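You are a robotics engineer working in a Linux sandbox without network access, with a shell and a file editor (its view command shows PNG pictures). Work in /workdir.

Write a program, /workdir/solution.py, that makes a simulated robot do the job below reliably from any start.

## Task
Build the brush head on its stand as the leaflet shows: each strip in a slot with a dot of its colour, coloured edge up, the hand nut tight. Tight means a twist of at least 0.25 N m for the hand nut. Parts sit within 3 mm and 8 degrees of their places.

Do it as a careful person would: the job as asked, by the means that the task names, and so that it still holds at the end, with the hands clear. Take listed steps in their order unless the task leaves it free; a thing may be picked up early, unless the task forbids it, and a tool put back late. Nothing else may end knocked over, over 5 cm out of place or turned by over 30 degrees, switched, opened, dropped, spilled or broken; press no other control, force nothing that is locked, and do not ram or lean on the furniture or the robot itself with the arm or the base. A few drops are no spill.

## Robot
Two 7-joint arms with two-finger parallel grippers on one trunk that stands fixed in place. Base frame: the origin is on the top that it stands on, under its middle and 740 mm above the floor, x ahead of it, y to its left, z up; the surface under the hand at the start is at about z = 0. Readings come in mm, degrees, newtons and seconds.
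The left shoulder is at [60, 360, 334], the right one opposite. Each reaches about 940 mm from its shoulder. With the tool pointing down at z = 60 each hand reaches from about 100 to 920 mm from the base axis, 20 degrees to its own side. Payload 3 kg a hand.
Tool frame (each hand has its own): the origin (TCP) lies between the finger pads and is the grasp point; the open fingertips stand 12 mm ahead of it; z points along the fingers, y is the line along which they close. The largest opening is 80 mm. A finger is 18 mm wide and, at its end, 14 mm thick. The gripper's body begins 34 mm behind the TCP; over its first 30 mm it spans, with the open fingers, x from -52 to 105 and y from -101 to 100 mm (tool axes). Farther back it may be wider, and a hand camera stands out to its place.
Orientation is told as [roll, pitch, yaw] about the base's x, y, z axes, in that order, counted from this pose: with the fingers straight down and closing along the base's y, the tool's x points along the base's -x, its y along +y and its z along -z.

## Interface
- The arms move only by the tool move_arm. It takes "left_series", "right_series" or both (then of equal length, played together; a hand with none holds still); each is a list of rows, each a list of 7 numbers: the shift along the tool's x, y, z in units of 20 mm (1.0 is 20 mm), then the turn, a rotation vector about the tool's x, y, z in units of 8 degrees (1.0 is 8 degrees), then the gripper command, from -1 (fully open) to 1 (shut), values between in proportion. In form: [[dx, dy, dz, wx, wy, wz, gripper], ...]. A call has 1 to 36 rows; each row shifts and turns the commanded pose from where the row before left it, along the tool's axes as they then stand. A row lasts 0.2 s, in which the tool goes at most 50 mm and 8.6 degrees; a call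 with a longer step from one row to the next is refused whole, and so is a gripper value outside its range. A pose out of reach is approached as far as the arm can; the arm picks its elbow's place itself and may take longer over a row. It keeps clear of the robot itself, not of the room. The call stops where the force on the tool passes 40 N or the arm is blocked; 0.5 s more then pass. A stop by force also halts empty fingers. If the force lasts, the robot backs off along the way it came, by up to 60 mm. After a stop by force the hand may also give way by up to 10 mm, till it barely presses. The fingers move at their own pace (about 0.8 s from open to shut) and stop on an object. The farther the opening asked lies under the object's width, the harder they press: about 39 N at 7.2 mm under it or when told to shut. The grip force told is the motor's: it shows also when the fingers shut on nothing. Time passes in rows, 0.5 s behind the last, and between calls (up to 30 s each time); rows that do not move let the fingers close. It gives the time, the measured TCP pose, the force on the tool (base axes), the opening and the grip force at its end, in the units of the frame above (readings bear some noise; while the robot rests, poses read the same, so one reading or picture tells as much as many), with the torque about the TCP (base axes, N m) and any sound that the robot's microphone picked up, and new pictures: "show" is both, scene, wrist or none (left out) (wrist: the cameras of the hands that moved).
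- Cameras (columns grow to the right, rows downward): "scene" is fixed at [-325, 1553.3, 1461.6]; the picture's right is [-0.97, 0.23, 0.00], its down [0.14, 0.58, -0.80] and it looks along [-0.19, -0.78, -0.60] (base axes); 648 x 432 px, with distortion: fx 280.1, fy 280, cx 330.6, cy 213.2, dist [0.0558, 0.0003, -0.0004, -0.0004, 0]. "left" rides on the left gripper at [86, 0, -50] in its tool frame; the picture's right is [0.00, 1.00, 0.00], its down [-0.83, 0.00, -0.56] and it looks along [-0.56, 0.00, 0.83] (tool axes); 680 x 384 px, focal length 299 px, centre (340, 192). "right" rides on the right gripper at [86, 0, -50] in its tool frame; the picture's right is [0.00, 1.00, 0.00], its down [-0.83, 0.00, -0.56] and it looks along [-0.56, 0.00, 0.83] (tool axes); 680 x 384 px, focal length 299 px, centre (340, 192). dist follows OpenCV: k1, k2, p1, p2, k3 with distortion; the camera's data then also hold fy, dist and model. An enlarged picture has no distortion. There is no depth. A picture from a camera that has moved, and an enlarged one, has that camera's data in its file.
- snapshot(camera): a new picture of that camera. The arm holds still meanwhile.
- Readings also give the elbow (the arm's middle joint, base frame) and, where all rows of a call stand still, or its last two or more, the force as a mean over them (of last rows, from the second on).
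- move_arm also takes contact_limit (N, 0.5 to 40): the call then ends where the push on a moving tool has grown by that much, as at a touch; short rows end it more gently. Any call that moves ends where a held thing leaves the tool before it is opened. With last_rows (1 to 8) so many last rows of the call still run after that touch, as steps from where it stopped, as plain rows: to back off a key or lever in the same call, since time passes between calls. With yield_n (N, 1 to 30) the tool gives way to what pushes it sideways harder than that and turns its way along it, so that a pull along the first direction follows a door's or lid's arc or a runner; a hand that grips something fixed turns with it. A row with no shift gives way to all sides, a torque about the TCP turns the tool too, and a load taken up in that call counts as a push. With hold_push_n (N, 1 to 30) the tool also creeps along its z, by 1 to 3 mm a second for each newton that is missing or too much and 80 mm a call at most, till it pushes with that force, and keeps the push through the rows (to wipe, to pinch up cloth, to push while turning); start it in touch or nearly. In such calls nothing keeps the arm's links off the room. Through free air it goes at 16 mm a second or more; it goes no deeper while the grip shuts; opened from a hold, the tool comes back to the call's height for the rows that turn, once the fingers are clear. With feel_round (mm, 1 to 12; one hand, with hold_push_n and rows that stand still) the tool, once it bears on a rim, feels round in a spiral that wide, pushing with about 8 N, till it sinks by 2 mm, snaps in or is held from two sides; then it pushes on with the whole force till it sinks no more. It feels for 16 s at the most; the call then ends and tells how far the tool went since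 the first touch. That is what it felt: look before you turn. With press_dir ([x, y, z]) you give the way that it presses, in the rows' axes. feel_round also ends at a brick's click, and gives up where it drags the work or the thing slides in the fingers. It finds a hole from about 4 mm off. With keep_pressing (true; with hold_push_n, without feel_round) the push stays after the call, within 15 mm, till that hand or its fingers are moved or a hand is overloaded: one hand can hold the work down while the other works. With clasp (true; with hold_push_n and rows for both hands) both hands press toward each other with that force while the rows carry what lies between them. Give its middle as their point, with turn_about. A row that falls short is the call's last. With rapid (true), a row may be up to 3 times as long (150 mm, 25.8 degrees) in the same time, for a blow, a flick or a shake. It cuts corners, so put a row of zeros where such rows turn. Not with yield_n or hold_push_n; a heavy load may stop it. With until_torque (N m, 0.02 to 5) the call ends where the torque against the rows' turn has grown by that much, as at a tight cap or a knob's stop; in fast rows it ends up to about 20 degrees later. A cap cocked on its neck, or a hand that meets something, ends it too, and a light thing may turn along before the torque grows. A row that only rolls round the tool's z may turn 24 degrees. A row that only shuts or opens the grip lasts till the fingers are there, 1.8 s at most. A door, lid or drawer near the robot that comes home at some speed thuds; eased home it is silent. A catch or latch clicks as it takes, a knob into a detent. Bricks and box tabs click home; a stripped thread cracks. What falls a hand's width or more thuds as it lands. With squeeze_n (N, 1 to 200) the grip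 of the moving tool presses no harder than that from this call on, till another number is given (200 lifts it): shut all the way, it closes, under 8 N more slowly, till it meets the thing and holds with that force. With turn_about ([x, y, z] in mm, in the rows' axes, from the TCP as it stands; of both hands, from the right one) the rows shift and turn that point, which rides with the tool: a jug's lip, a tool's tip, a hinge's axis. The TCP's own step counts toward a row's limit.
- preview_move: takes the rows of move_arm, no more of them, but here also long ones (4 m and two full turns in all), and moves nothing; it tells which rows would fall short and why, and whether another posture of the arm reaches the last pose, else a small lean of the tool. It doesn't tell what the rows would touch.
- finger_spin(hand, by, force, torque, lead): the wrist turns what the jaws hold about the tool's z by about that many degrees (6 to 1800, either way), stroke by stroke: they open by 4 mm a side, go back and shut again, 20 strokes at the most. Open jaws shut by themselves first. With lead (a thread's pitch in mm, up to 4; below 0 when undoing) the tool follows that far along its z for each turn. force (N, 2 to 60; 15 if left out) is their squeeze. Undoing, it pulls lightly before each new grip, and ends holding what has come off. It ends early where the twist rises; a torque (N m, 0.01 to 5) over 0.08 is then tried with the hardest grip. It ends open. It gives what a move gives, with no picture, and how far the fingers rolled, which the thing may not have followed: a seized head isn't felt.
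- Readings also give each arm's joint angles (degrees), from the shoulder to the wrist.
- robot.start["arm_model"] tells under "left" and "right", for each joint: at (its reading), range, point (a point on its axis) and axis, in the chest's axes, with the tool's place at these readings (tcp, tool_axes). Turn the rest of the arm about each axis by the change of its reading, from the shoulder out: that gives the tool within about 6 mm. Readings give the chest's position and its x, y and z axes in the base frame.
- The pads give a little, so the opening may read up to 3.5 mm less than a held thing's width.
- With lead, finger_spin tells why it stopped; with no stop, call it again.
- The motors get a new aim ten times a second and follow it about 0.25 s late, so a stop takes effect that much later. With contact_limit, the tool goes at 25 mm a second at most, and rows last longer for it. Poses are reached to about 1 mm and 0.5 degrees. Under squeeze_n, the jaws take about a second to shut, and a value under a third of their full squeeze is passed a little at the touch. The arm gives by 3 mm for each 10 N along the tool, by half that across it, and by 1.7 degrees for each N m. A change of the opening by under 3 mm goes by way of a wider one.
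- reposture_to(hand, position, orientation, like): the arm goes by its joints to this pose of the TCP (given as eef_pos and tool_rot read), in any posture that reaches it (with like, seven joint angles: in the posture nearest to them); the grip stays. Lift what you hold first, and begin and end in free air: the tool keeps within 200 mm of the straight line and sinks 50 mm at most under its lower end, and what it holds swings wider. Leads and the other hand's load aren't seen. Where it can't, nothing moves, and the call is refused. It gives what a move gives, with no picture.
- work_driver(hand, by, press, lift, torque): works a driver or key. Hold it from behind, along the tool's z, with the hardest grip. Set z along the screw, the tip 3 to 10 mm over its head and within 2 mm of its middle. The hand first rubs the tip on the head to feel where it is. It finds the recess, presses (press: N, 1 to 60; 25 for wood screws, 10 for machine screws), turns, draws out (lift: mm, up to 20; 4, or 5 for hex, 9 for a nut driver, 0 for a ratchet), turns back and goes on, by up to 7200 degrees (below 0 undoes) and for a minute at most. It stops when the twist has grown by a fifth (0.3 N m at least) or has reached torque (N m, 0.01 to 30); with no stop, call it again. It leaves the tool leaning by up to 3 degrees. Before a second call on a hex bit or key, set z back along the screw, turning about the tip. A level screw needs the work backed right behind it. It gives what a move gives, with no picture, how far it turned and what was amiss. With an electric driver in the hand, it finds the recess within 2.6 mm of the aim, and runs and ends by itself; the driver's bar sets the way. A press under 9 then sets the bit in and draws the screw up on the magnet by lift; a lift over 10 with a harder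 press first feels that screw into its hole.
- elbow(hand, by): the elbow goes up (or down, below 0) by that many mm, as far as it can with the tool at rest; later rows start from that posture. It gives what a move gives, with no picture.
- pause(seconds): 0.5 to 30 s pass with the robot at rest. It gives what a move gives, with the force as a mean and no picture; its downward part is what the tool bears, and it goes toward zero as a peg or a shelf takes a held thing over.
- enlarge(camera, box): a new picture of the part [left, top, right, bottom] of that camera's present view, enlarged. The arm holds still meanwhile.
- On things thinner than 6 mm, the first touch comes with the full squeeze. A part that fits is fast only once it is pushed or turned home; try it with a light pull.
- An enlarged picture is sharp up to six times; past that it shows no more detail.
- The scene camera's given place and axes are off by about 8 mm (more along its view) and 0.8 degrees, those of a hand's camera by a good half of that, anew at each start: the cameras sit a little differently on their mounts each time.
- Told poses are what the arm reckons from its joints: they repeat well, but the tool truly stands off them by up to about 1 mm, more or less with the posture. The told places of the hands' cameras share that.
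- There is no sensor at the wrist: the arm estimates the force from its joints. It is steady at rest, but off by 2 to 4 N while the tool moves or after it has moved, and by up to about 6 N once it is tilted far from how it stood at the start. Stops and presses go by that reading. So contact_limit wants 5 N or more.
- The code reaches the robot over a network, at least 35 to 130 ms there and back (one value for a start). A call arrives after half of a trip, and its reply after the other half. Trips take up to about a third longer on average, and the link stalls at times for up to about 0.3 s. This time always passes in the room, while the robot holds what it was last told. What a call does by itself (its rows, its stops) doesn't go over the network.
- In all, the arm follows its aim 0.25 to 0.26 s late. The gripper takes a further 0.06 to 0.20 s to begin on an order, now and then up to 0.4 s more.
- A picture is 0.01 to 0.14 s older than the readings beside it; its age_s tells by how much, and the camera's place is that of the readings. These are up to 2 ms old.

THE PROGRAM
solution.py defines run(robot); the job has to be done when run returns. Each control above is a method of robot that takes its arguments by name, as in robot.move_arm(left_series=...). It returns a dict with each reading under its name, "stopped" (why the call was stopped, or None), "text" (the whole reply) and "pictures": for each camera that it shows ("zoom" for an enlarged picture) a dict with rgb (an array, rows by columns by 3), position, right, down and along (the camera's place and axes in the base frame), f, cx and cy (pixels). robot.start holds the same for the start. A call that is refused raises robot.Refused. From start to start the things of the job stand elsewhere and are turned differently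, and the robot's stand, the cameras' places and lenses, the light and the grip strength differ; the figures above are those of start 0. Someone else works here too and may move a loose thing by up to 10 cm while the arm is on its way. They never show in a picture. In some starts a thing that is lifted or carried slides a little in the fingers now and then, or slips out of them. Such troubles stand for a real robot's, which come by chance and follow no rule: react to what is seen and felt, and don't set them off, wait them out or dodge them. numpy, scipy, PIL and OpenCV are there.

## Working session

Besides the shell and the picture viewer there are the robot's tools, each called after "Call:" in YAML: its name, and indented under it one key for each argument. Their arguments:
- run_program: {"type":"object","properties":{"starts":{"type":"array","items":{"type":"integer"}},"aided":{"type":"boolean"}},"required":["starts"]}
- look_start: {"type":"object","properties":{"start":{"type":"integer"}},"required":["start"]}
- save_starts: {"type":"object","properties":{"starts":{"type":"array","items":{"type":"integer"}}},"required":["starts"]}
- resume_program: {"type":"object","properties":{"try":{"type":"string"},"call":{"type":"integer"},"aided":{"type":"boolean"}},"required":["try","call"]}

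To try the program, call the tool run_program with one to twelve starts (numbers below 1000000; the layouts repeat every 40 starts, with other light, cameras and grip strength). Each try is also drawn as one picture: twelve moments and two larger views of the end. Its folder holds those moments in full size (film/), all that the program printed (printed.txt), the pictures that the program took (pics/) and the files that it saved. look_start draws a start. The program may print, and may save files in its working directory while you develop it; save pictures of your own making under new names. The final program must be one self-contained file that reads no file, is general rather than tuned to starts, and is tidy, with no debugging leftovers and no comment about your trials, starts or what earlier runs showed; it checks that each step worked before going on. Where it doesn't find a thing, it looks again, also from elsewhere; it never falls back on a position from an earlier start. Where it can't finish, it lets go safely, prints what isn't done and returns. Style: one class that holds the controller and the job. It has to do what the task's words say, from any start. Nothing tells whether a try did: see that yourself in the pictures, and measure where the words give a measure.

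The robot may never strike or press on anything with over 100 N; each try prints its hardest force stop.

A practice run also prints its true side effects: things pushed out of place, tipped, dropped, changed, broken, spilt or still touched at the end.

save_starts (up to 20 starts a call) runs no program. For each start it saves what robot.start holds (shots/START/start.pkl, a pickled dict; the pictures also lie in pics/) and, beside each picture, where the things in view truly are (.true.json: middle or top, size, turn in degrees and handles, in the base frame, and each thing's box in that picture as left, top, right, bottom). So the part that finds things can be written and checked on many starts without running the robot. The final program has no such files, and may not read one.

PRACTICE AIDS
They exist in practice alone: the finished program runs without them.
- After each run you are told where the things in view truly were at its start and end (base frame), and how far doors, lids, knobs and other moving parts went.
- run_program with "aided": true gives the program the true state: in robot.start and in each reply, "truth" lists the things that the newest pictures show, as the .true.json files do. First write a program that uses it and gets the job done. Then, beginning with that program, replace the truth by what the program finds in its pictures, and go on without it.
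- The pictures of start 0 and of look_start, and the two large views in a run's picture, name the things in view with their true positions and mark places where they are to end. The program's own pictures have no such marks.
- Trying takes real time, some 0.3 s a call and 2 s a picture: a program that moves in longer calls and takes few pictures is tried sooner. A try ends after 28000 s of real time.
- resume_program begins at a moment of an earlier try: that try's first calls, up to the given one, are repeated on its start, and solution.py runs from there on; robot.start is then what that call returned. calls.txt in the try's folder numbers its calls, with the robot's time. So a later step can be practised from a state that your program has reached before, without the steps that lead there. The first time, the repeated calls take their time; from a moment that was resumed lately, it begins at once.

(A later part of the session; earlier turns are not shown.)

```bash
cd /workdir; for r in 040_start25 043_start25; do echo "=== $r"; grep -nE "do_step|lower_onto|! |fit .*<(washer|ring|flange|hub)" runs/$r/log.txt | awk '/do_step ring/{c++} c>=1' | grep -vE "examine" | cut -c1-190 | grep -E "do_step|lower_onto|! |check|fit" | tail -62; done
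```

```text
=== 040_start25
1081: 280.8  204     fit [45] <flange [252.5 215.4  16.3] t0 y-178 s0.99/83> d [ 0.   0.3  0.2  0.  -0.   0.9] err [-0.5 -0.6  0.3] t0
1083: 280.8  204     fit [45] <flange [252.5 215.4  16.2] t0 y-177 s0.97/83> d [ 0.1 -0.   0.2  0.   0.   0.5] err [-0.5 -0.6  0.2] t0
1084: 280.8  204     fit [45] <flange [252.5 215.4  16.2] t0 y-177 s0.99/83> d [ 0.1 -0.   0.2  0.   0.   0.3] err [-0.5 -0.6  0.2] t0
1095: 289.7  212     fit [46] <flange [251.6 214.2 204.9] t0 y-178 s0.96/77> d [ 0.4  0.3  0.7 -0.2  0.  -0.9] err [-0.4  0.2  0.9] t0
1104: 296.6  219     fit [49] <flange [330.9 104.6 220. ] t0 y-1 s0.95/74> d [-0.7  0.1 -0.4  0.1  0.  -0.7] err [-0.1  0.6  1. ] t0
1106: 296.6  219    > lower_onto [364.8  95.   62. ]
1109: 308.3  225    < lower_onto -> True  (0.0s)
1113: 313.1  230       fit [50] <flange [364.6  94.2  61.9] t0 y-0 s0.98/53> d [-0.2 -0.8 -0.  -0.3  0.2 -0. ] err [-0.4  0.2 -0.1] t0
1118: 313.1  230  < do_step -> None  (10.8s)
1119: 313.1  230  > do_step hub
1127: 324.7  237     fit [51] <hub [445.7 366.2  38. ] t0 y25 s0.95/274> d [ 1.1 -0.1  0.7 -0.   0.1  0.1] err [0.7 0.2 1. ] t0
1128: 324.7  237     fit [51] <hub [445.7 366.2  38. ] t0 y25 s0.95/274> d [ 0.6 -0.9  0.7 -0.   0.   0. ] err [0.7 0.2 1. ] t0
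1130: 324.7  237     fit [51] <hub [445.5 366.2  37.8] t0 y25 s0.96/274> d [ 0.4 -0.2  0.8  0.   0.  -0. ] err [0.5 0.2 0.8] t0
1131: 324.7  237     fit [51] <hub [445.6 366.2  37.8] t0 y25 s0.95/274> d [ 0.4 -0.3  0.8  0.   0.  -0. ] err [0.6 0.2 0.8] t0
1142: 333.9  245     fit [52] <hub [444.9 366.7 202.5] t0 y25 s0.93/181> d [ 0.1 -0.1  0.1 -0.2  0.1  0.3] err [ 0.9 -0.3  0.5] t0
1151: 337.5  252     fit [55] <hub [338.1 110.7 228.8] t0 y-0 s0.96/181> d [ 0.5  0.5  0.3  0.  -0.  -0.1] err [ 1.1 -0.3  0.8] t0
1153: 337.5  252    > lower_onto [365.7  95.2  91.4]
1156: 348.5  258    < lower_onto -> True  (0.0s)
1160: 353.3  263       fit [56] <hub [365.8  95.4  91.6] t0 y-0 s0.98/201> d [ 0.1  0.1  0.2  0.   0.1 -0.1] err [0.8 0.4 0.6] t0
1165: 353.3  263  < do_step -> None  (0.7s)
1166: 353.3  263  > do_step flange
1174: 358.1  269     fit [57] <flange [175.   -5.8   4.1] t0 y-0 s1.00/83> d [-0.1  0.5  0.   0.4 -0.3  0.2] err [-0.   0.2  0.1] t0
1175: 358.1  269     fit [57] <flange [174.7  -5.8   3.8] t0 y-0 s0.98/83> d [-0.3  0.5 -0.3  0.3 -0.2 -0.1] err [-0.3  0.2 -0.2] t0
1177: 358.1  269     fit [57] <flange [174.9  -5.9   4.2] t0 y0 s0.99/83> d [ 0.1 -0.1  0.2  0.1 -0.   0.2] err [-0.1  0.1  0.2] t0
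1178: 358.1  269     fit [57] <flange [174.8  -5.9   4. ] t0 y4 s0.99/83> d [-0.  -0.1 -0.   0.  -0.   4.4] err [-0.2  0.1 -0. ] t0
1189: 366.8  277     fit [58] <flange [175.3  -5.8 205.8] t0 y5 s0.98/77> d [ 0.7 -0.2  0.8  0.1  0.1  0.6] err [0.3 0.2 0.8] t0
1198: 372.6  284     fit [61] <flange [395.5  74.6 220.9] t0 y-180 s0.97/73> d [-1.5  0.3 -0.5  0.1  0.2  0.3] err [ 0.5 -0.4 -0.1] t0
1200: 372.6  284    > lower_onto [365.8  95.3 119.9]
1203: 382.8  290    < lower_onto -> True  (0.0s)
1207: 387.6  295       fit [62] <flange [365.3  95.7 120.3] t1 y179 s0.96/68> d [ 0.5 -0.4  0.3 -0.4  0.2 -0.6] err [0.3 0.7 0.3] t0
1212: 387.6  295  < do_step -> None  (0.5s)
1213: 387.6  295  > do_step ring
1221: 395.0  301     fit [63] <ring [246.7 -98.9  20.6] t1 y1 s1.00/89> d [ 1.3 -0.   0.5 -0.  -0.7 -1.5] err [0.7 0.1 0.6] t0
1222: 395.0  301     fit [63] <ring [246.7 -98.9  20.6] t1 y2 s1.00/89> d [ 0.5  0.2  1.  -0.1 -0.6 -0.7] err [0.7 0.1 0.6] t0
1224: 395.0  301     fit [63] <ring [246.3 -98.8  20.1] t0 y0 s0.99/88> d [ 0.  -0.   0.1  0.  -0.1 -0.4] err [0.3 0.2 0.1] t0
1225: 395.0  301     fit [63] <ring [246.5 -98.8  20.2] t0 y-2 s1.00/89> d [ 0.1 -0.   0.2 -0.  -0.  -3.2] err [0.5 0.2 0.2] t0
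1236: 404.1  309     fit [64] <ring [246.1 -97.8 210. ] t0 y-2 s0.90/76> d [ 0.1 -0.   0.6  0.4 -0.2  0.6] err [0.1 0.2 1. ] t0
1245: 411.5  316     fit [67] <ring [390.6 122.9 224.3] t1 y-120 s0.95/72> d [-1.6  0.9 -0.4 -0.1  0.8 -0. ] err [0.6 0.9 0.3] t0
1247: 411.5  316    > lower_onto [365.6  95.5 131.7]
1250: 420.9  322    < lower_onto -> True  (0.0s)
1254: 425.6  327       fit [68] <ring [365.1  95.6 131.7] t2 y-120 s0.96/81> d [ 0.1 -0.5 -0.  -0.6 -1.5  0.4] err [ 1.1  0.6 -0.3] t0
1259: 425.6  327  < do_step -> None  (0.6s)
1260: 425.6  327  > do_step washer
1268: 434.6  334     fit [69] <washer [250.2 140.   21.5] t1 y-63 s0.92/80> d [ 0.1  0.3 -0.5  0.6  0.  -0. ] err [ 0.2 -0.  -0.5] t0
1269: 434.6  334     fit [69] <washer [250.2 140.   21.5] t1 y-63 s0.92/80> d [ 0.1  0.3 -0.5  0.6  0.  -0. ] err [ 0.2 -0.  -0.5] t0
1271: 434.6  334     fit [69] <washer [249.9 140.   22. ] t0 y-62 s0.89/81> d [ 0.   0.  -0.   0.  -0.   0.9] err [-0.1 -0.  -0. ] t0
1272: 434.6  334     fit [69] <washer [249.9 140.   22. ] t0 y-64 s0.91/81> d [ 0.   0.  -0.   0.  -0.  -1.4] err [-0.1 -0.  -0. ] t0
1283: 443.0  342     fit [70] <washer [250.6 138.4 206.8] t1 y-64 s0.95/72> d [ 0.6  0.5  0.2  0.3 -0.5  0. ] err [ 0.6 -0.6 -0.2] t0
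1292: 447.2  349     fit [73] <washer [383.7 127.  221.2] t0 y0 s0.82/71> d [-0.1  0.  -0.1  0.1 -0.1  0. ] err [0.7 0.  0.2] t0
1293: 447.2  349     fit [73] <washer [383.7 127.1 221.1] t0 y0 s0.83/72> d [-2.8 -4.5  4.5 -5.9 -0.2  0. ] err [0.7 0.1 0.1] t0
1294: 447.2  349     fit [73] <washer [383.8 127.1 221.1] t0 y0 s0.83/72> d [-2.9 -4.8  5.5 -8.   2.1  0. ] err [0.8 0.1 0.1] t0
1295: 447.2  349     fit [73] <washer [377.2 106.  234.5] t34 y-7 s0.35/31> d [-10.7 -11.8   1.2   4.7  -3.   -3.9] err [ -5.8 -21.   13.5] t0
1296: 447.2  349     fit [73] <washer [383.6 126.8 221.4] t1 y0 s0.84/72> d [-2.8 -5.   2.3  7.3 -1.3  0. ] err [ 0.6 -0.2  0.4] t0
1297: 447.2  349     fit [73] <washer [384.3 130.9 225. ] t26 y-3 s0.11/52> d [ -0.8   0.    2.3 -13.1  -6.4   0.4] err [1.3 3.9 4. ] t0
1299: 447.2  349    > lower_onto [364.9  95.1 141.9]
1301: 454.2  354    < lower_onto -> True  (0.0s)
1305: 459.1  359       fit [74] <washer [364.5  95.  142. ] t2 y-0 s0.96/68> d [-0.4 -0.2  0.2  0.3  1.6 -0. ] err [-0.5 -0.   0. ] t0
1310: 459.1  359  < do_step -> None  (0.7s)
1311: 459.1  359  > do_step nut
1344: 478.9  380    > lower_onto [364.7  94.8 151.8]
1345: 483.6  385        ! move_arm stopped in row 6 (right hand): the force on the tool changed by as much as was asked; the commanded pose now lies on the row's line, as far along as the to
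1347: 485.5  385    < lower_onto -> True  (0.0s)
=== 043_start25
1166: 379.9  297     fit [63, 64] <ring [ 294.  -155.8   20.1] t0 y-62 s0.88/154> d [ 0.8  0.   0.1  0.   0.  -1.7] err [1.  0.2 0.1] t0
1167: 379.9  297     fit [63, 64] <ring [ 294.  -155.8   20.2] t0 y-62 s0.98/154> d [ 0.8  0.   0.2  0.   0.  -2.2] err [1.  0.2 0.2] t0
1168: 379.9  297     fit [63, 64] <ring [ 294.  -155.7   20.5] t0 y1 s0.88/155> d [ 0.5 -1.  -0.2 -2.2  0.   1. ] err [1.  0.3 0.5] t0
1169: 379.9  297     fit [63, 64] <ring [ 294.  -155.6   20.6] t1 y-0 s0.98/154> d [ 0.5 -1.  -0.1 -1.9 -0.2 -0. ] err [1.  0.4 0.6] t0
1170: 379.9  297     fit [63, 64] <ring [ 294.  -155.8   20.1] t0 y1 s0.89/155> d [ 0.3 -0.6  0.1  0.  -0.   1. ] err [1.  0.2 0.1] t0
1171: 379.9  297     fit [63, 64] <ring [ 294.  -155.8   20.2] t0 y-0 s0.98/154> d [ 0.3 -0.6  0.2  0.  -0.  -0.1] err [1.  0.2 0.2] t0
1172: 379.9  297     fit [63, 64] <ring [ 294.  -155.7   20.5] t0 y-178 s0.88/155> d [-0.3  1.  -0.2  1.9 -1.2  1.4] err [1.  0.3 0.5] t0
1173: 379.9  297     fit [63, 64] <ring [ 294.  -155.6   20.6] t1 y-180 s0.98/154> d [-0.3  0.9 -0.2  1.6 -0.9 -0.2] err [1.  0.4 0.6] t0
1174: 379.9  297     fit [63, 64] <ring [ 294.1 -155.8   20.1] t0 y-179 s0.89/155> d [-0.2  0.6  0.1 -0.   0.   1. ] err [1.1 0.2 0.1] t0
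1175: 379.9  297     fit [63, 64] <ring [ 294.  -155.8   20.2] t0 y180 s0.98/154> d [-0.1  0.5  0.2 -0.   0.  -0.3] err [1.  0.2 0.2] t0
1176: 379.9  297     fit [63, 64] <ring [ 294.  -155.7   20.5] t0 y1 s0.89/155> d [ 0.8 -0.9 -0.  -1.3 -2.9  0.1] err [1.  0.3 0.5] t0
1177: 379.9  297     fit [63, 64] <ring [ 294.  -155.6   20.6] t1 y0 s0.98/154> d [ 0.8 -0.9  0.  -1.  -3.  -0.4] err [1.  0.4 0.6] t0
1178: 379.9  297     fit [63, 64] <ring [ 294.  -155.8   20.1] t0 y0 s0.88/155> d [ 0.6 -0.5  0.1  0.  -0.  -0.4] err [1.  0.2 0.1] t0
1179: 379.9  297     fit [63, 64] <ring [ 294.  -155.8   20.2] t0 y0 s0.99/154> d [ 0.6 -0.5  0.2  0.  -0.  -0.1] err [1.  0.2 0.2] t0
1180: 379.9  297     fit [63, 64] <ring [ 294.  -155.7   20.5] t0 y2 s0.88/154> d [-0.1 -0.2 -0.1  0.   0.4 -1.1] err [1.  0.3 0.5] t0
1181: 379.9  297     fit [63, 64] <ring [ 294.  -155.6   20.6] t1 y1 s0.98/154> d [-0.1 -0.1 -0.1  0.3  0.1 -2.6] err [1.  0.4 0.6] t0
1182: 379.9  297     fit [63, 64] <ring [ 294.  -155.8   20.1] t0 y2 s0.89/154> d [-0.3  0.2  0.1  0.  -0.  -1.7] err [1.  0.2 0.1] t0
1183: 379.9  297     fit [63, 64] <ring [ 294.  -155.8   20.2] t0 y1 s0.99/154> d [-0.3  0.2  0.2  0.  -0.  -2.4] err [1.  0.2 0.2] t0
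1184: 379.9  297     fit [63, 64] <ring [ 294.  -155.7   20.5] t0 y-178 s0.89/154> d [ 0.2 -0.2  1.6 -0.1 -0.5 -1.5] err [1.  0.3 0.5] t0
1185: 379.9  297     fit [63, 64] <ring [ 294.  -155.6   20.5] t1 y-179 s0.98/154> d [ 0.2 -0.2  1.6 -0.3 -0.2 -2.7] err [1.  0.4 0.5] t0
1186: 379.9  297     fit [63, 64] <ring [ 294.  -155.8   20.1] t0 y-178 s0.89/154> d [ 0.3 -0.2  0.1 -0.   0.  -1.8] err [1.  0.2 0.1] t0
1187: 379.9  297     fit [63, 64] <ring [ 294.  -155.8   20.2] t0 y-179 s0.99/154> d [ 0.3 -0.2  0.2 -0.   0.  -2.5] err [1.  0.2 0.2] t0
1188: 379.9  297     fit [63, 64] <ring [ 294.  -155.7   20.5] t0 y119 s0.88/154> d [-0.1  0.2 -0.   0.3 -0.3 -1. ] err [1.  0.3 0.5] t0
1189: 379.9  297     fit [63, 64] <ring [ 294.  -155.6   20.6] t1 y118 s0.98/154> d [-0.   0.1 -0.  -0.  -0.4 -2.5] err [1.  0.4 0.6] t0
1190: 379.9  297     fit [63, 64] <ring [ 294.  -155.8   20.1] t0 y119 s0.88/154> d [ 0.3  0.1  0.1 -0.  -0.  -1.6] err [1.  0.2 0.1] t0
1191: 379.9  297     fit [63, 64] <ring [ 294.  -155.8   20.2] t0 y118 s0.98/154> d [ 0.3  0.1  0.2 -0.  -0.  -2.3] err [1.  0.2 0.2] t0
1192: 379.9  297     fit [63, 64] <ring [ 294.  -155.7   20.5] t0 y61 s0.89/154> d [ 0.1  0.3  1.5  0.3 -0.1  2.6] err [1.  0.3 0.5] t0
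1193: 379.9  297     fit [63, 64] <ring [ 294.  -155.6   20.5] t1 y63 s0.98/154> d [ 0.1  0.3  1.6  0.3 -0.2  4.1] err [1.  0.4 0.5] t0
1194: 379.9  297     fit [63, 64] <ring [ 294.  -155.8   20.1] t0 y56 s0.88/154> d [ 0.   0.3  0.1  0.  -0.  -2.5] err [1.  0.2 0.1] t0
1195: 379.9  297     fit [63, 64] <ring [ 294.  -155.8   20.2] t0 y55 s0.98/154> d [ 0.   0.3  0.2  0.  -0.  -3.4] err [1.  0.2 0.2] t0
1196: 379.9  297     fit [63, 64] <ring [ 294.  -155.7   20.4] t0 y-119 s0.88/154> d [-0.1 -0.3  1.5 -0.3 -0.   2.6] err [1.  0.3 0.4] t0
1197: 379.9  297     fit [63, 64] <ring [ 294.  -155.6   20.5] t1 y-117 s0.98/154> d [-0.1 -0.3  1.6 -0.3  0.2  4.1] err [1.  0.4 0.5] t0
1198: 379.9  297     fit [63, 64] <ring [ 294.  -155.8   20.1] t0 y-124 s0.88/154> d [-0.  -0.3  0.1 -0.   0.  -2.4] err [1.  0.2 0.1] t0
1199: 379.9  297     fit [63, 64] <ring [ 294.  -155.8   20.2] t0 y-125 s0.98/154> d [-0.  -0.3  0.2 -0.   0.  -3.4] err [1.  0.2 0.2] t0
1200: 379.9  297     fit [63, 64] <ring [ 300.7 -169.    19.8] t87 y161 s0.38/135> d [ 0.7  0.1 -0.6 -1.1  1.8  9.8] err [  7.7 -13.   -0.2] t0
1201: 379.9  297     fit [63, 64] <ring [ 300.4 -169.    19.9] t87 y173 s0.40/134> d [ 0.6  0.3 -0.5  0.7  1.6 12. ] err [  7.4 -13.   -0.1] t0
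1213: 388.8  305     fit [65] <ring [ 294.  -155.8   20.2] t1 y-116 s1.00/88> d [-0.  -0.1  0.1  0.6  0.4  0.6] err [1.  0.2 0.2] t0
1214: 388.8  305     fit [65] <ring [ 294.  -155.8   20.2] t1 y-116 s1.00/88> d [-0.  -0.1  0.1  0.6  0.4  0.6] err [1.  0.2 0.2] t0
1216: 388.8  305     fit [65] <ring [ 293.8 -155.8   20.1] t0 y-116 s0.99/89> d [-0.   0.   0.1  0.1  0.   0.2] err [0.8 0.2 0.1] t0
1217: 388.8  305     fit [65] <ring [ 293.8 -155.8   20.1] t0 y-115 s1.00/88> d [-0.   0.   0.1  0.   0.   1.3] err [0.8 0.2 0.1] t0
1228: 397.4  313     fit [66] <ring [ 293.8 -155.8  209.7] t0 y-115 s1.00/74> d [-0.5  1.1  0.6  0.1  0.2 -0.4] err [0.8 0.2 0.7] t0
1237: 401.9  320     fit [69] <ring [341.2 119.9 224.1] t0 y-179 s0.93/71> d [-0.2 -0.7 -0.5  0.1 -0.1  0.8] err [ 0.2 -0.1  0.1] t0
1239: 401.9  320    > lower_onto [365.1  95.2 131.5]
1242: 411.5  326    < lower_onto -> True  (0.0s)
1246: 416.2  331       fit [70] <ring [365.8  95.1 131.8] t0 y179 s0.99/80> d [-0.7  0.1  0.3  0.3  0.3 -0.9] err [ 0.8  0.1 -0.2] t0
1251: 416.2  331  < do_step -> None  (3.5s)
1252: 416.2  331  > do_step washer
1260: 428.5  338     fit [71] <washer [250.6 139.8  21.3] t1 y-1 s0.91/81> d [ 0.9 -0.2 -0.8 -0.  -0.9 -0.1] err [ 0.6 -0.2 -0.7] t0
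1261: 428.5  338     fit [71] <washer [250.6 139.8  21.2] t1 y-1 s0.91/81> d [ 1.  -0.2 -0.8  0.1 -0.9 -0.1] err [ 0.6 -0.2 -0.8] t0
1263: 428.5  338     fit [71] <washer [250.1 139.8  22. ] t0 y1 s0.89/80> d [ 0.   0.  -0.  -0.  -0.   1.5] err [ 0.1 -0.2 -0. ] t0
1264: 428.5  338     fit [71] <washer [250.1 139.8  22. ] t0 y-1 s0.91/81> d [-0.  -0.   0.  -0.  -0.   0.1] err [ 0.1 -0.2  0. ] t0
1275: 437.4  346     fit [72] <washer [250.2 139.3 208.4] t1 y-1 s0.93/73> d [ 0.5 -0.1  0.3 -0.3 -0.6  0. ] err [ 0.2 -0.7  0.4] t0
1284: 442.2  353     fit [75] <washer [365.7 131.2 223.6] t1 y90 s0.88/72> d [ 0.   0.  -0.2  0.4  0.4  0. ] err [-0.3  0.2  0.6] t1
1286: 442.2  353    > lower_onto [364.8  95.2 141.9]
1288: 448.8  358    < lower_onto -> True  (0.0s)
1292: 453.2  363       fit [76] <washer [364.6  94.9 141.7] t3 y91 s0.90/70> d [-0.3  0.2 -0.2  1.3  2.3  1. ] err [-0.4 -0.1 -0.3] t0
1297: 453.2  363  < do_step -> None  (0.6s)
1298: 453.2  363  > do_step nut
1315: 464.2  374        ! move_arm stopped in row 8 (right hand): the held thing left the tool; the commanded pose is now the measured one [] [147.3, 108.4, 51.2] [1.2, -0.6, -0.7] 0.0
1454: 510.6  411    > lower_onto [364.6  95.1 151.9]
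1455: 515.1  416        ! move_arm stopped in row 6 (right hand): the force on the tool changed by as much as was asked; the commanded pose now lies on the row's line, as far along as the to
1457: 516.9  416    < lower_onto -> True  (0.0s)
```

```bash
cd /workdir; ls runs | sed 's/_.*//' | uniq -c | tr '\n' ' '; for d in runs/03[3-9]*; do echo "== $d"; cut -c1-330 $d/printed.txt | grep -v '^t=' | head -8; done
```

```text
      1 002       1 004       1 005       1 006       1 007       1 008       1 009       1 010       1 011       1 012       1 013       3 014      12 015       4 016       1 017       6 018       1 019      12 020       2 021      12 022      12 023      12 024      12 025       8 026       1 027       1 028       1 029       1 030       1 031      12 032       1 033       1 034       1 035       1 036       1 037       1 038       5 039       9 040       3 041       3 042       2 043 == runs/033_start121
left [-5, -43, 118, -93, -90] [151, 141] [  34.1   -6.     7.2  156.     2.7   29.2 -146.5] [364.1  95.3 159.4]
grip 43.2 38.6 -137.2
1(w1,h0):0.00 1(w1,h0):-0.14 2(w1,h0):-0.05 3(w2,h1):0.54 [-8, -45, 117, -94, -90] [151, 141] 37.5
-2(w-1,h-1):-0.16 -5(w-3,h-2):-0.13 -8(w-4,h-2):-0.21 -11(w-5,h-3):-0.15 -14(w-6,h-3):-0.33 -17(w-7,h-4):-0.17 -23(w-8,h-4):-0.20 -29(w-9,h-5):-0.14 -35(w-10,h-5):-0.17 -41(w-11,h-6):-0.16 -47(w-11,h-6):-0.22 -53(w-12,h-6):-0.09 -65(w-13,h-7):-0.09 -77(w-14,h-7):-0.15 -89(w-14,h-7):-0.24 -101(w-15,h-7):-0.13 -113(w-15,h-7):-0.22
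12(w0,h0):0.05 24(w0,h0):-0.23 36(w0,h0):-0.13 48(w0,h0):-0.25 60(w1,h1):-0.08 72(w1,h1):-0.11 84(w2,h1):-0.01 96(w2,h1):-0.13 108(w3,h2):-0.08 120(w4,h2):-0.11 126(w5,h2):-0.10 132(w5,h3):-0.05 138(w6,h3):-0.14 144(w7,h4):-0.09 150(w8,h4):0.01 156(w8,h4):-0.04 162(w9,h5):-0.05 168(w10,h5):-0.10 171(w11,h6):-0.11 174(w12,h6):0.0
== runs/034_start156
left (array([-76., 119.,  90., -90.]), 152, [365.0, 95.0], 0) [  36.3   -5.4    4.8  155.4    0.9   30.2 -191.8] [364.9  95.7 158.1]

[grip 42 38.9] 24(0,0)z152:0.08 31(0,0):0.01 38(0,0):0.05 45(0,0):0.01 52(0,0):0.11 59(0,0):0.10 66(0,0):0.13 73(0,0):0.26 80(0,0):0.15 87(0,0):0.25 94(0,0):0.23 100(0,0):0.21 107(0,0):0.44 110(0,0):0.49 113(1,0):0.56 116(1,0):0.56 118(1,0):0.47 119(1,1):0.48 120(0,0):0.49 (array([164., 118.,  89., -91.]), 152, [365.0, 95.0], 0)

[grip 42 37.7] 119(1,1):-0.16 117(1,1):-0.22 115(1,0):-0.18 113(1,0):-0.16 111(1,0):0.02 109(1,0):-0.12 107(0,0):-0.14 105(0,0):-0.09 99(0,0):-0.03 93(0,0):-0.05 87(0,0):0.09 81(0,0):0.05 61(0,0):0.08 41(0,0):0.13 21(0,0):0.11 1(0,0):0.11 -19(0,0):0.04 -39(0,0):0.10 -59(0,0):0.11 -79(0,0):0.20 
[grip 43 38.4] -73(0,0):0.11 -65(0,0):0.03 -59(0,0):-0.02 -52(0,0):-0.02 -45(0,0):0.10 -38(0,0):0.13 -31(0,0):0.04 -23(0,0):0.03 -17(0,0):0.07 -10(0,0):0.08 -3(0,0):0.14 4(0,0):0.04 11(0,0):0.10 18(0,0):0.16 25(0,0):0.15 32(0,0):0.12 39(0,0):0.07 46(0,0):0.07 53(0,0):0.10 60(0,0):0.17 67(0,0):0.24 74(0,0):0.15 81(0,0):0.17 88(0,
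== runs/035_start121
left (array([-157.,  -37.,  -90.,  -90.]), 152, [365.0, 95.0], 0) [  37.6   -5.9    3.5  155.6    1.4   29.8 -190. ] [365.3  94.9 160.5]

[grip 44 37.5] 24(0,0)z152:-0.23 31(0,0):-0.14 38(0,0):-0.18 45(0,0):-0.16 52(0,0):-0.24 59(0,0):-0.16 66(0,0):-0.24 73(0,0):-0.14 80(0,0):-0.17 87(1,1):-0.09 94(1,1):-0.17 101(1,1):-0.09 108(2,1):-0.09 115(2,1):-0.09 122(3,2):-0.12 129(3,2):-0.17 136(4,2)z151:-0.12 143(4,2):-0.08 150(5,2):-0.02 157(6,3):-0.14 164(6,3):-0.12 171
[grip 44 38.6] 206(12,4):-0.00 212(13,4):0.40 212(12,3):0.91 (array([ -9., -50., -94., -91.]), 151, [366.0, 95.0], 0)

[grip 44 37.5] 210(11,3):-0.20 208(11,3):-0.22 206(10,3):-0.18 204(9,2):-0.13 202(8,2):-0.24 200(7,1):-0.18 198(6,1):0.00 196(5,0):-0.16 190(4,0):-0.10 184(3,-1):-0.23 178(2,-1):-0.21 172(1,-2):-0.24 152(0,-2):-0.19 132(-1,-3)z152:-0.07 112(-2,-3):-0.24 92(-3,-3):-0.08 72(-3,-3):-0.08 52(-4,-4):-0.12 32(-4,-4):-0.14 12(-4,-4):-0
[grip 44 38.6] 19(-4,-4):-0.22 26(-4,-4):-0.21 33(-4,-4):-0.24 40(-4,-4):-0.01 47(-4,-4):-0.27 54(-4,-4):-0.21 61(-4,-3):-0.22 68(-3,-3):-0.22 75(-3,-3):-0.19 82(-3,-3):-0.09 89(-3,-3):-0.14 95(-2,-3):-0.23 103(-2,-3):-0.12 110(-2,-2):-0.18 116(-1,-2):-0.11 123(-1,-2):-0.13 131(0,-2):-0.15 137(1,-1)z151:-0.10 144(1,-1):-0.12 151
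== runs/036_start156
left {'nut': (128, [365, 95, 160], 0), 'was': (119, [365, 96, 142], 0), 'rin': (109, [365, 96, 50], 0), 'hub': (90, [365, 95, 91], 0), 'sta': (-90, [365, 95, 85], 0)} [364.5  95.8 168.6] [-1.6, 1.1, 0.8]
lifted stopped in row 3 (left hand): the force on the tool changed by as much as was asked; the commanded pose now lies on the row's line, as far along as the tool got [364.5  95.8 168.6]
{'nut': (150, [337, 162, 160], 0), 'was': (132, [338, 163, 142], 0), 'rin': (106, [338, 163, 50], 0), 'hub': (87, [337, 162, 91], 0), 'sta': (-93, [338, 163, 85], 0)}
grip 0.0 [364.   95.7 152.6]
5 0.08 (132, [338, 163, 142], 0) 87
5 0.08 (132, [338, 163, 142], 0) 87
10 0.10 (132, [338, 163, 142], 0) 87
-10 0.11 (132, [338, 163, 142], 0) 87
== runs/037_start156
it has come off its thread and is still held (-62, [365, 95, 166], 1) [364.6  95.1 174.6]
{'was': (120, [365, 95, 142], 0), 'rin': (125, [365, 96, 132], 0), 'hub': (91, [365, 96, 91], 0), 'sta': (-89, [365, 95, 85], 0)}
grip 28.3 [364.2  94.7 152.8]
5 0.01 (115, [365, 96, 142], 0) 91
5 0.03 (110, [365, 96, 142], 0) 91
-10 0.12 (120, [365, 96, 142], 0) 91
-10 0.06 (130, [365, 96, 142], 0) 91
[-0.7, 0.0, 0.3] None (130, [365, 96, 143], 0)
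== runs/038_start156

catch 0 0 caught (array([-62., 120.,  91., -89.]), 160, 0) [364.8  95.3 169. ] 2010:0.06 2030:0.06 2050:0.09 2070:0.14 2090:0.18 2110:0.32 2129:0.57 (array([-31., 120.,  90., -89.]), 152, 0) drag [ 0. -1.  0.]

catch 0 0 caught (array([148., 120.,  90., -89.]), 160, 0) [365.   95.8 168.7] 2010:0.06 2030:0.04 2050:0.10 2070:0.05 2090:0.27 2110:0.31 2127:0.54 (array([-179.,  119.,   90.,  -90.]), 152, 0) drag [-1.  0. -1.]

catch 0.9 0 caught (array([-32., 119.,  90., -90.]), 160, 0) [364.9  95.2 168.9] 2011:0.02 2031:0.11 2051:0.10 2071:0.10 2091:0.17 2110:0.33 2126:0.53 (array([  2., 119.,  90., -90.]), 152, 0) drag [0. 0. 0.]

catch 0 -0.9 caught (array([148., 119.,  90., -90.]), 160, 0) [365.   95.3 168.5] 2011:0.11 2031:0.09 2051:0.04 2071:0.02 2091:0.23 2111:0.43 (array([-163.,  119.,   90.,  -90.]), 152, 0) drag [0. 0. 0.]
== runs/039_start1
left on tip (array([ 82., -90., -84., -90.]), 160, 0) [365.   94.4 168. ] range -209.0 119.0 grip 36.4
380:z159 760:z157 1141:z156 1523:z154 1906:z153 | 1926:-0.04 1946:-0.05 1966:0.04 1986:0.12 2006:0.14 2026:0.03 2046:0.07 2066:0.21 2086:0.21 2106:-0.10 2126:-0.11 2146:0.21 (array([ 96., -90., -84., -90.]), 152, 0)
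| 2160:0.70 (array([ 82., -90., -84., -90.]), 151, 0)
back 2158:-0.10 2156:-0.15 2154:-0.24 2152:-0.15 2148:0.05 2144:0.02 2136:0.03 2128:0.23 2112:0.15 2096:0.08 t=487 calls=302 shots=36 cpu=25
== runs/039_start13
right on tip (array([111., -90., -90., -90.]), 160, 0) [365.6 195.2 168.5] range -209.0 119.0 grip 39.6
382:z159 763:z157 1144:z156 1524:z154 1904:z153 | 1924:-0.05 1944:0.01 1964:-0.09 1984:0.03 2004:0.02 2025:-0.14 2044:0.06 2065:0.05 2084:-0.03 2104:0.07 2124:0.12 2144:0.21 (array([127., -90., -90., -90.]), 152, 0)
| 2159:0.58 (array([112., -90., -90., -90.]), 151, 0)
back 2157:-0.35 2155:-0.28 2154:-0.30 2152:-0.26 2148:-0.27 2143:-0.28 2135:0.12 2127:0.10 2111:-0.03 2095:0.10 t=540 calls=322 shots=38 cpu=27
== runs/039_start3
right on tip (array([ 98., -90., 178., -90.]), 160, 0) [364.9 195.1 168.7] range -209.0 119.0 grip 38.8
379:z159 756:z157 1129:z156 1509:z154 1889:z153 | 1909:-0.08 1929:-0.11 1949:-0.15 1969:-0.14 1989:0.06 2008:0.01 2028:-0.08 2048:-0.13 2068:-0.10 2088:-0.15 2108:-0.07 2128:0.02 (array([130., -90., 179., -90.]), 152, 0)
| 2148:0.04 2161:0.41 2161:0.37 (array([ 97., -90., 179., -90.]), 151, 0)
back 2159:-0.21 2158:-0.26 2156:-0.30 2154:-0.35 2150:-0.29 2146:-0.24 2138:-0.09 2129:0.04 2113:0.03 2097:-0.03 t=533 calls=313 shots=36 cpu=24
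== runs/039_start4
left on tip (array([158., -90., -50., -90.]), 160, 0) [364.8  95.4 168.3] range -209.0 119.0 grip 42.9
379:z159 758:z157 1138:z156 1519:z154 1899:z153 | 1919:0.06 1939:0.05 1959:0.21 1979:-0.02 1999:0.16 2019:0.06 2039:-0.06 2059:0.10 2079:0.08 2099:0.02 2119:-0.01 2139:-0.00 (array([179., -90., -50., -90.]), 152, 0)
| 2153:-0.01 2161:0.86 (array([157., -90., -50., -91.]), 151, 0)
back 2159:-0.38 2158:-0.30 2156:-0.26 2154:-0.34 2150:-0.11 2146:-0.06 2138:-0.04 2130:-0.01 2114:0.04 2098:-0.10 t=500 calls=297 shots=33 cpu=24
== runs/039_start6
right on tip (array([ 80., -90., 125., -90.]), 160, 0) [364.7  95.3 169.6] range -209.0 119.0 grip 34.5
379:z159 758:z157 1137:z156 1517:z154 1897:z153 | 1917:-0.01 1937:-0.07 1957:-0.04 1977:-0.05 1997:-0.05 2017:0.04 2037:0.08 2057:-0.03 2077:-0.04 2097:0.01 2117:-0.05 2137:-0.06 (array([103., -90., 125., -90.]), 152, 0)
| 2156:0.26 2161:0.26 (array([ 79., -90., 125., -90.]), 151, 0)
back 2160:-0.35 2158:-0.18 2156:-0.29 2154:-0.29 2150:-0.20 2146:-0.15 2137:-0.00 2129:0.11 2113:-0.03 2097:0.01 t=478 calls=294 shots=33 cpu=23
```

```bash
cd /workdir; for d in runs/032* runs/025*; do echo "== $d $(grep -c 'left the tool' $d/log.txt) $(grep -E 'fit .*<nut' $d/log.txt | tail -1 | cut -c1-140)"; grep -E "finger_spin|left the tool" $d/log.txt | cut -c1-150; done
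```

```text
== runs/032_start1010 2 2257.4 1185       fit [208] <nut [365.6  44.6 152. ] t1 y73 s0.94/86> d [ 0.3 -0.4  0.3 -0.4 -0.7  2.9] 
1570.7  779         ! move_arm stopped in row 4 (left hand): the held thing left the tool; the commanded pose is now the measured one ['heard: thud'] 
1990.7 1098        ! move_arm stopped in row 8 (left hand): the held thing left the tool; the commanded pose is now the measured one [] [274.9, -195.5
2173.3 1141         ! finger_spin the twist at the wrist rose to the torque asked for [] [364.4, 45.0, 156.2] [1.7, -0.4, -0.7] 57.4
== runs/032_start1012 0  982.5  664       fit [113] <nut [364.7  95.1 151.6] t1 y-140 s0.96/84> d [ 0.8 -0.2  0.1  0.7  1.  -0.1] 
 849.4  585         ! finger_spin the twist at the wrist rose to the torque asked for [] [365.9, 95.2, 157.9] [1.0, 2.1, 0.9] 58.0
== runs/032_start1013 0 1089.7  739       fit [117] <nut [365.  195.8 151.7] t1 y99 s0.96/95> d [ 0.4  0.1  0.4 -0.5 -0.2 -0.8] 
 923.7  620         ! finger_spin the twist at the wrist rose to the torque asked for [] [365.2, 195.3, 158.0] [0.8, 1.7, -1.8] 57.8
== runs/032_start1014 0 1012.6  651       fit [121] <nut [365.4  95.9 152.2] t1 y43 s0.95/81> d [ 0.1  0.5  0.3  0.4 -0.5  2.5] 
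 941.7  622         ! finger_spin the twist at the wrist rose to the torque asked for [] [365.7, 95.5, 157.8] [-0.6, -2.0, 0.0] 60.1
== runs/032_start1015 0  959.1  618       fit [110] <nut [364.7  94.8 152. ] t0 y40 s0.93/86> d [-0.4  0.5  0.2  0.1 -0.1  0.3] 
 869.7  574         ! finger_spin it turns too hard, or the strokes slip, at about 0.48 N m [] [364.6, 94.9, 158.1] [-0.2, -0.5, -0.9] 57.6
== runs/032_start1016 0  931.5  611       fit [110] <nut [365.1  95.8 151.3] t1 y-79 s0.92/88> d [-0.1  0.2 -0.   1.3  0.   0.6] 
 822.1  572         ! finger_spin the twist at the wrist rose to the torque asked for [] [365.6, 95.1, 160.2] [0.6, -1.4, -0.5] 58.0
== runs/032_start1017 0  920.0  613       fit [116] <nut [364.   94.4 151.7] t1 y-105 s1.00/82> d [-0.2 -0.5  0.1 -0.3  0.5 -0. ] 
 865.8  599         ! finger_spin the twist at the wrist rose to the torque asked for [] [364.1, 94.9, 159.5] [-1.9, 0.7, -0.9] 60.1
== runs/032_start1018 0 1137.7  778       fit [117] <nut [364.9  44.9 151.9] t1 y131 s0.91/85> d [ 0.   0.2  0.1 -0.2  0.7  0.6] 
 914.8  614         ! finger_spin it turns too hard, or the strokes slip, at about 0.42 N m [] [365.1, 44.3, 155.8] [0.2, 0.6, -0.6] 57.6
== runs/032_start1019 0  991.3  652       fit [121] <nut [364.8  45.3 152.2] t1 y-167 s0.99/82> d [-0.2 -0.6  0.4 -1.3  0.5  2.8] 
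 926.0  638         ! finger_spin the twist at the wrist rose to the torque asked for [] [365.3, 45.2, 159.7] [-1.1, -2.6, -2.0] 57.5
== runs/032_start1020 0  930.5  589       fit [111] <nut [363.5  95.2 152. ] t1 y157 s0.94/84> d [ 0.9 -0.   0.3 -0.4 -0.3  2.1] 
 862.9  575         ! finger_spin the twist at the wrist rose to the torque asked for [] [363.4, 94.8, 158.8] [-0.9, 1.5, 0.6] 58.1
== runs/032_start1021 0  944.5  640       fit [110] <nut [365.2  95.1 151.1] t0 y72 s0.97/95> d [-0.2  0.7 -0.3 -0.1  0.1  2.2] 
 844.5  576         ! finger_spin it turns too hard, or the strokes slip, at about 0.48 N m [] [365.8, 95.0, 156.2] [0.1, -0.6, -0.2] 57.7
== runs/032_start1022 0 1195.0  778       fit [122] <nut [364.   95.5 152.1] t1 y-170 s0.91/81> d [ 0.5 -0.5  0.5 -0.7  0.1  0.5] 
1002.8  644         ! finger_spin the twist at the wrist rose to the torque asked for [] [365.0, 94.7, 160.2] [0.5, -1.2, -0.1] 57.7
== runs/025_start63 2  263.5  160      fit [37, 38] <nut [339.3 150.   20.1] t0 y121 s0.97/164> d [ 0.5 -0.2  0.1 -0.  -0.  -0.1] err [ 0.3 -1.   0.1] t0
 370.0  233        ! move_arm stopped in row 8 (left hand): the held thing left the tool; the commanded pose is now the measured one [] [385.4, 665.8,
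 925.9  697        ! reposture_to stopped (left hand): the held thing left the tool; the commanded pose is now the measured one ['heard: thud'] [352.8
== runs/025_start64 1 1047.5  654   fit [121] <nut [314.5  44.6 152.1] t0 y-75 s0.93/95> d [-0.  -0.3  0.5  0.  -0.   0. ] err [-0.5 -0.4  1.1] t0
 765.5  567       ! move_arm stopped in row 1 (right hand): the held thing left the tool; the commanded pose is now the measured one [] [199.9, 89.1, 
 973.3  638        ! finger_spin the twist at the wrist rose to the torque asked for [] [316.7, 45.0, 158.9] [-1.9, 0.6, 1.1] 57.6
== runs/025_start80 0  957.3  652   fit [124] <nut [365.3  95.4 151.9] t0 y-17 s0.98/95> d [-0.1  0.1  0.2  0.  -0.  -0.1] err [0.3 0.4 0.9] t0
 886.7  635        ! finger_spin the twist at the wrist rose to the torque asked for [] [365.5, 95.3, 159.7] [1.4, 1.1, -0.4] 59.4
== runs/025_start81 0  926.3  591   fit [112] <nut [364.7  96.  152.5] t0 y31 s0.45/95> d [ 0.   0.4  0.7 -0.1  0.1  0.6] err [-0.3  1.   1.5] t0
 865.5  574        ! finger_spin it turns too hard, or the strokes slip, at about 0.45 N m [] [364.8, 95.0, 157.5] [0.6, 0.8, -0.1] 58.2
== runs/025_start82 0 1220.8  737   fit [142] <nut [365.3  43.9 151.4] t0 y-78 s0.91/95> d [ 0.  -0.2 -0.1  0.   0.  -0.2] err [ 0.3 -1.1  0.4] t0
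1143.7  720        ! finger_spin the twist at the wrist rose to the torque asked for [] [364.7, 44.8, 155.8] [0.6, -1.0, 1.1] 58.3
== runs/025_start83 0  985.3  634   fit [118] <nut [365.  194.8 151.8] t0 y-74 s0.94/95> d [ 0.  -0.4  0.7  0.   0.  -0. ] err [ 0.  -0.2  0.8] t0
 931.7  617        ! finger_spin the twist at the wrist rose to the torque asked for [] [365.5, 194.9, 157.8] [-0.2, -0.4, 0.2] 59.3
== runs/025_start84 0 1011.4  616   fit [116] <nut [363.9  94.4 152.3] t0 y-139 s0.94/95> d [ 0.3 -0.2  0.5  0.   0.  -0. ] err [-0.1 -0.6  1.3] t0
 941.2  600        ! finger_spin the twist at the wrist rose to the torque asked for [] [366.9, 94.9, 163.1] [-1.5, 0.4, 1.7] 58.5
== runs/025_start85 1  125.2   79    fit [23, 24] <nut [161.7 120.3   8. ] t180 y164 s0.27/207> d [-0.3 -0.4 -0.   0.  -0.   0. ] err [-1.3  3.3  0. ] t0
 281.1  198         ! move_arm stopped in row 4 (right hand): the held thing left the tool; the commanded pose is now the measured one [] [243.1, 353.
== runs/025_start86 0 1003.2  639   fit [120] <nut [365.8  93.9 151.8] t0 y-18 s0.96/95> d [-0.1  0.  -0.  -0.  -0.   0.1] err [ 0.8 -1.1  0.8] t0
 917.7  623        ! finger_spin the twist at the wrist rose to the torque asked for [] [365.3, 94.4, 158.2] [0.2, -0.1, 1.9] 59.8
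== runs/025_start87 0  959.0  628   fit [119] <nut [364.3  94.9 152.1] t0 y-2 s0.94/95> d [-0.2 -0.   0.3  0.  -0.  -0. ] err [-0.7 -0.1  0.1] t0
 866.4  612        ! finger_spin the twist at the wrist rose to the torque asked for [] [364.5, 94.9, 161.7] [0.9, -1.8, -0.1] 58.3
== runs/025_start88 0  960.7  627   fit [119] <nut [364.7  95.6 151.9] t0 y1 s0.91/95> d [ 0.1  0.   0.2 -0.  -0.   0. ] err [-0.3  0.6 -0.1] t0
 874.2  610        ! finger_spin the twist at the wrist rose to the torque asked for [] [365.4, 96.3, 159.6] [-0.9, -1.0, 0.8] 57.7
== runs/025_start89 4 1934.8 1078   fit [183] <nut [315.  144.3 151.9] t0 y-125 s0.52/95> d [ 0.1  0.2  0.5 -0.   0.   2.7] err [ 0.  -0.7  0.9] t0
 492.8  349        ! reposture_to stopped (right hand): the held thing left the tool; the commanded pose is now the measured one ['heard: thud'] [379.
1002.9  618        ! reposture_to stopped (right hand): the held thing left the tool; the commanded pose is now the measured one ['heard: thud'] [356.
1119.2  688         ! reposture_to stopped (left hand): the held thing left the tool; the commanded pose is now the measured one ['heard: thud'] [269.
1434.0  852        ! reposture_to stopped (left hand): the held thing left the tool; the commanded pose is now the measured one ['heard: thud'] [306.9
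1568.1  963        ! finger_spin the arm has no room for the strokes [] [315.1, 144.9, 167.0] [-1.4, 0.8, 0.5] 37.8
1651.5 1012         ! finger_spin it has come off its thread and is still held [] [314.6, 145.3, 173.6] [0.6, 1.0, -1.8] 37.8
1872.8 1061        ! finger_spin the twist at the wrist rose to the torque asked for [] [315.4, 144.5, 158.9] [-0.2, 1.0, 0.1] 57.7
```

```bash
cd /workdir; ls -d runs/*start156 runs/*start121; for d in runs/02*_start156 runs/03[01]*_start156; do [ -f $d/log.txt ] || continue; echo "== $d"; grep -E "> do_step|left the tool|< look_in_hand|finger_spin" $d/log.txt | cut -c1-150 | tail -22; done
```

```text
runs/026_start121
runs/026_start156
runs/027_start156
runs/028_start156
runs/033_start121
runs/034_start156
runs/035_start121
runs/036_start156
runs/037_start156
runs/038_start156
== runs/026_start156
 204.0  123    < look_in_hand -> True [ -1.8   0.2  -7.   -3.2  12.2 -28.4] (0.1s)
 218.8  134  > do_step flange
 237.7  148    < look_in_hand -> True [  0.7  -0.2  -8.8  -0.2  -0.4 -74.7] (0.1s)
 242.2  155    < look_in_hand -> True [  0.    0.2  -8.3  -0.4   0.  -74.5] (0.1s)
 257.5  166  > do_step hub
 276.6  181    < look_in_hand -> True [  0.1   0.5 -12.3   0.    0.  134.8] (0.1s)
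 280.8  188    < look_in_hand -> True [ -0.4  -0.1 -12.6   0.2   0.1 134.9] (0.1s)
 292.5  199    < look_in_hand -> True [ -0.5  -0.1 -12.5   0.1   0.1 134.9] (0.1s)
 309.3  210  > do_step flange
 328.3  225    < look_in_hand -> True [  0.9  -0.   -9.5   0.1  -0.2 -13. ] (0.1s)
 332.6  232    < look_in_hand -> True [  1.1   0.1  -9.1   0.3  -0.1 -12.6] (0.0s)
 347.5  243  > do_step ring
 367.6  257    < look_in_hand -> True [  1.3   0.2  -6.1   0.6  -0.2 -44. ] (0.1s)
 371.6  264    < look_in_hand -> True [  0.3  -0.   -5.4  -0.1   0.3 -43.9] (0.1s)
 386.4  275  > do_step washer
 399.9  289    < look_in_hand -> True [ 0.5 -0.1 -7.9  0.3 -0.5 -3. ] (0.1s)
 407.7  296    < look_in_hand -> True [-0.4  0.2 -7.5 -0.3  0.4 -2.9] (0.1s)
 419.4  306  > do_step nut
 441.0  321    < look_in_hand -> True [ -0.1  -0.5  -7.4   0.1  -0.  -89.9] (0.0s)
 444.3  328    < look_in_hand -> True [ -0.    0.1  -7.3  -0.3   0.2 -90.3] (0.0s)
 588.0  336       ! finger_spin the twist at the wrist rose to the torque asked for [] [365.2, 95.6, 159.5] [-1.9, -0.5, 0.3] 60.2
 692.4  344       ! finger_spin the twist at the wrist rose to the torque asked for [] [364.5, 95.7, 164.7] [-1.6, 1.1, 0.6] 58.6
```

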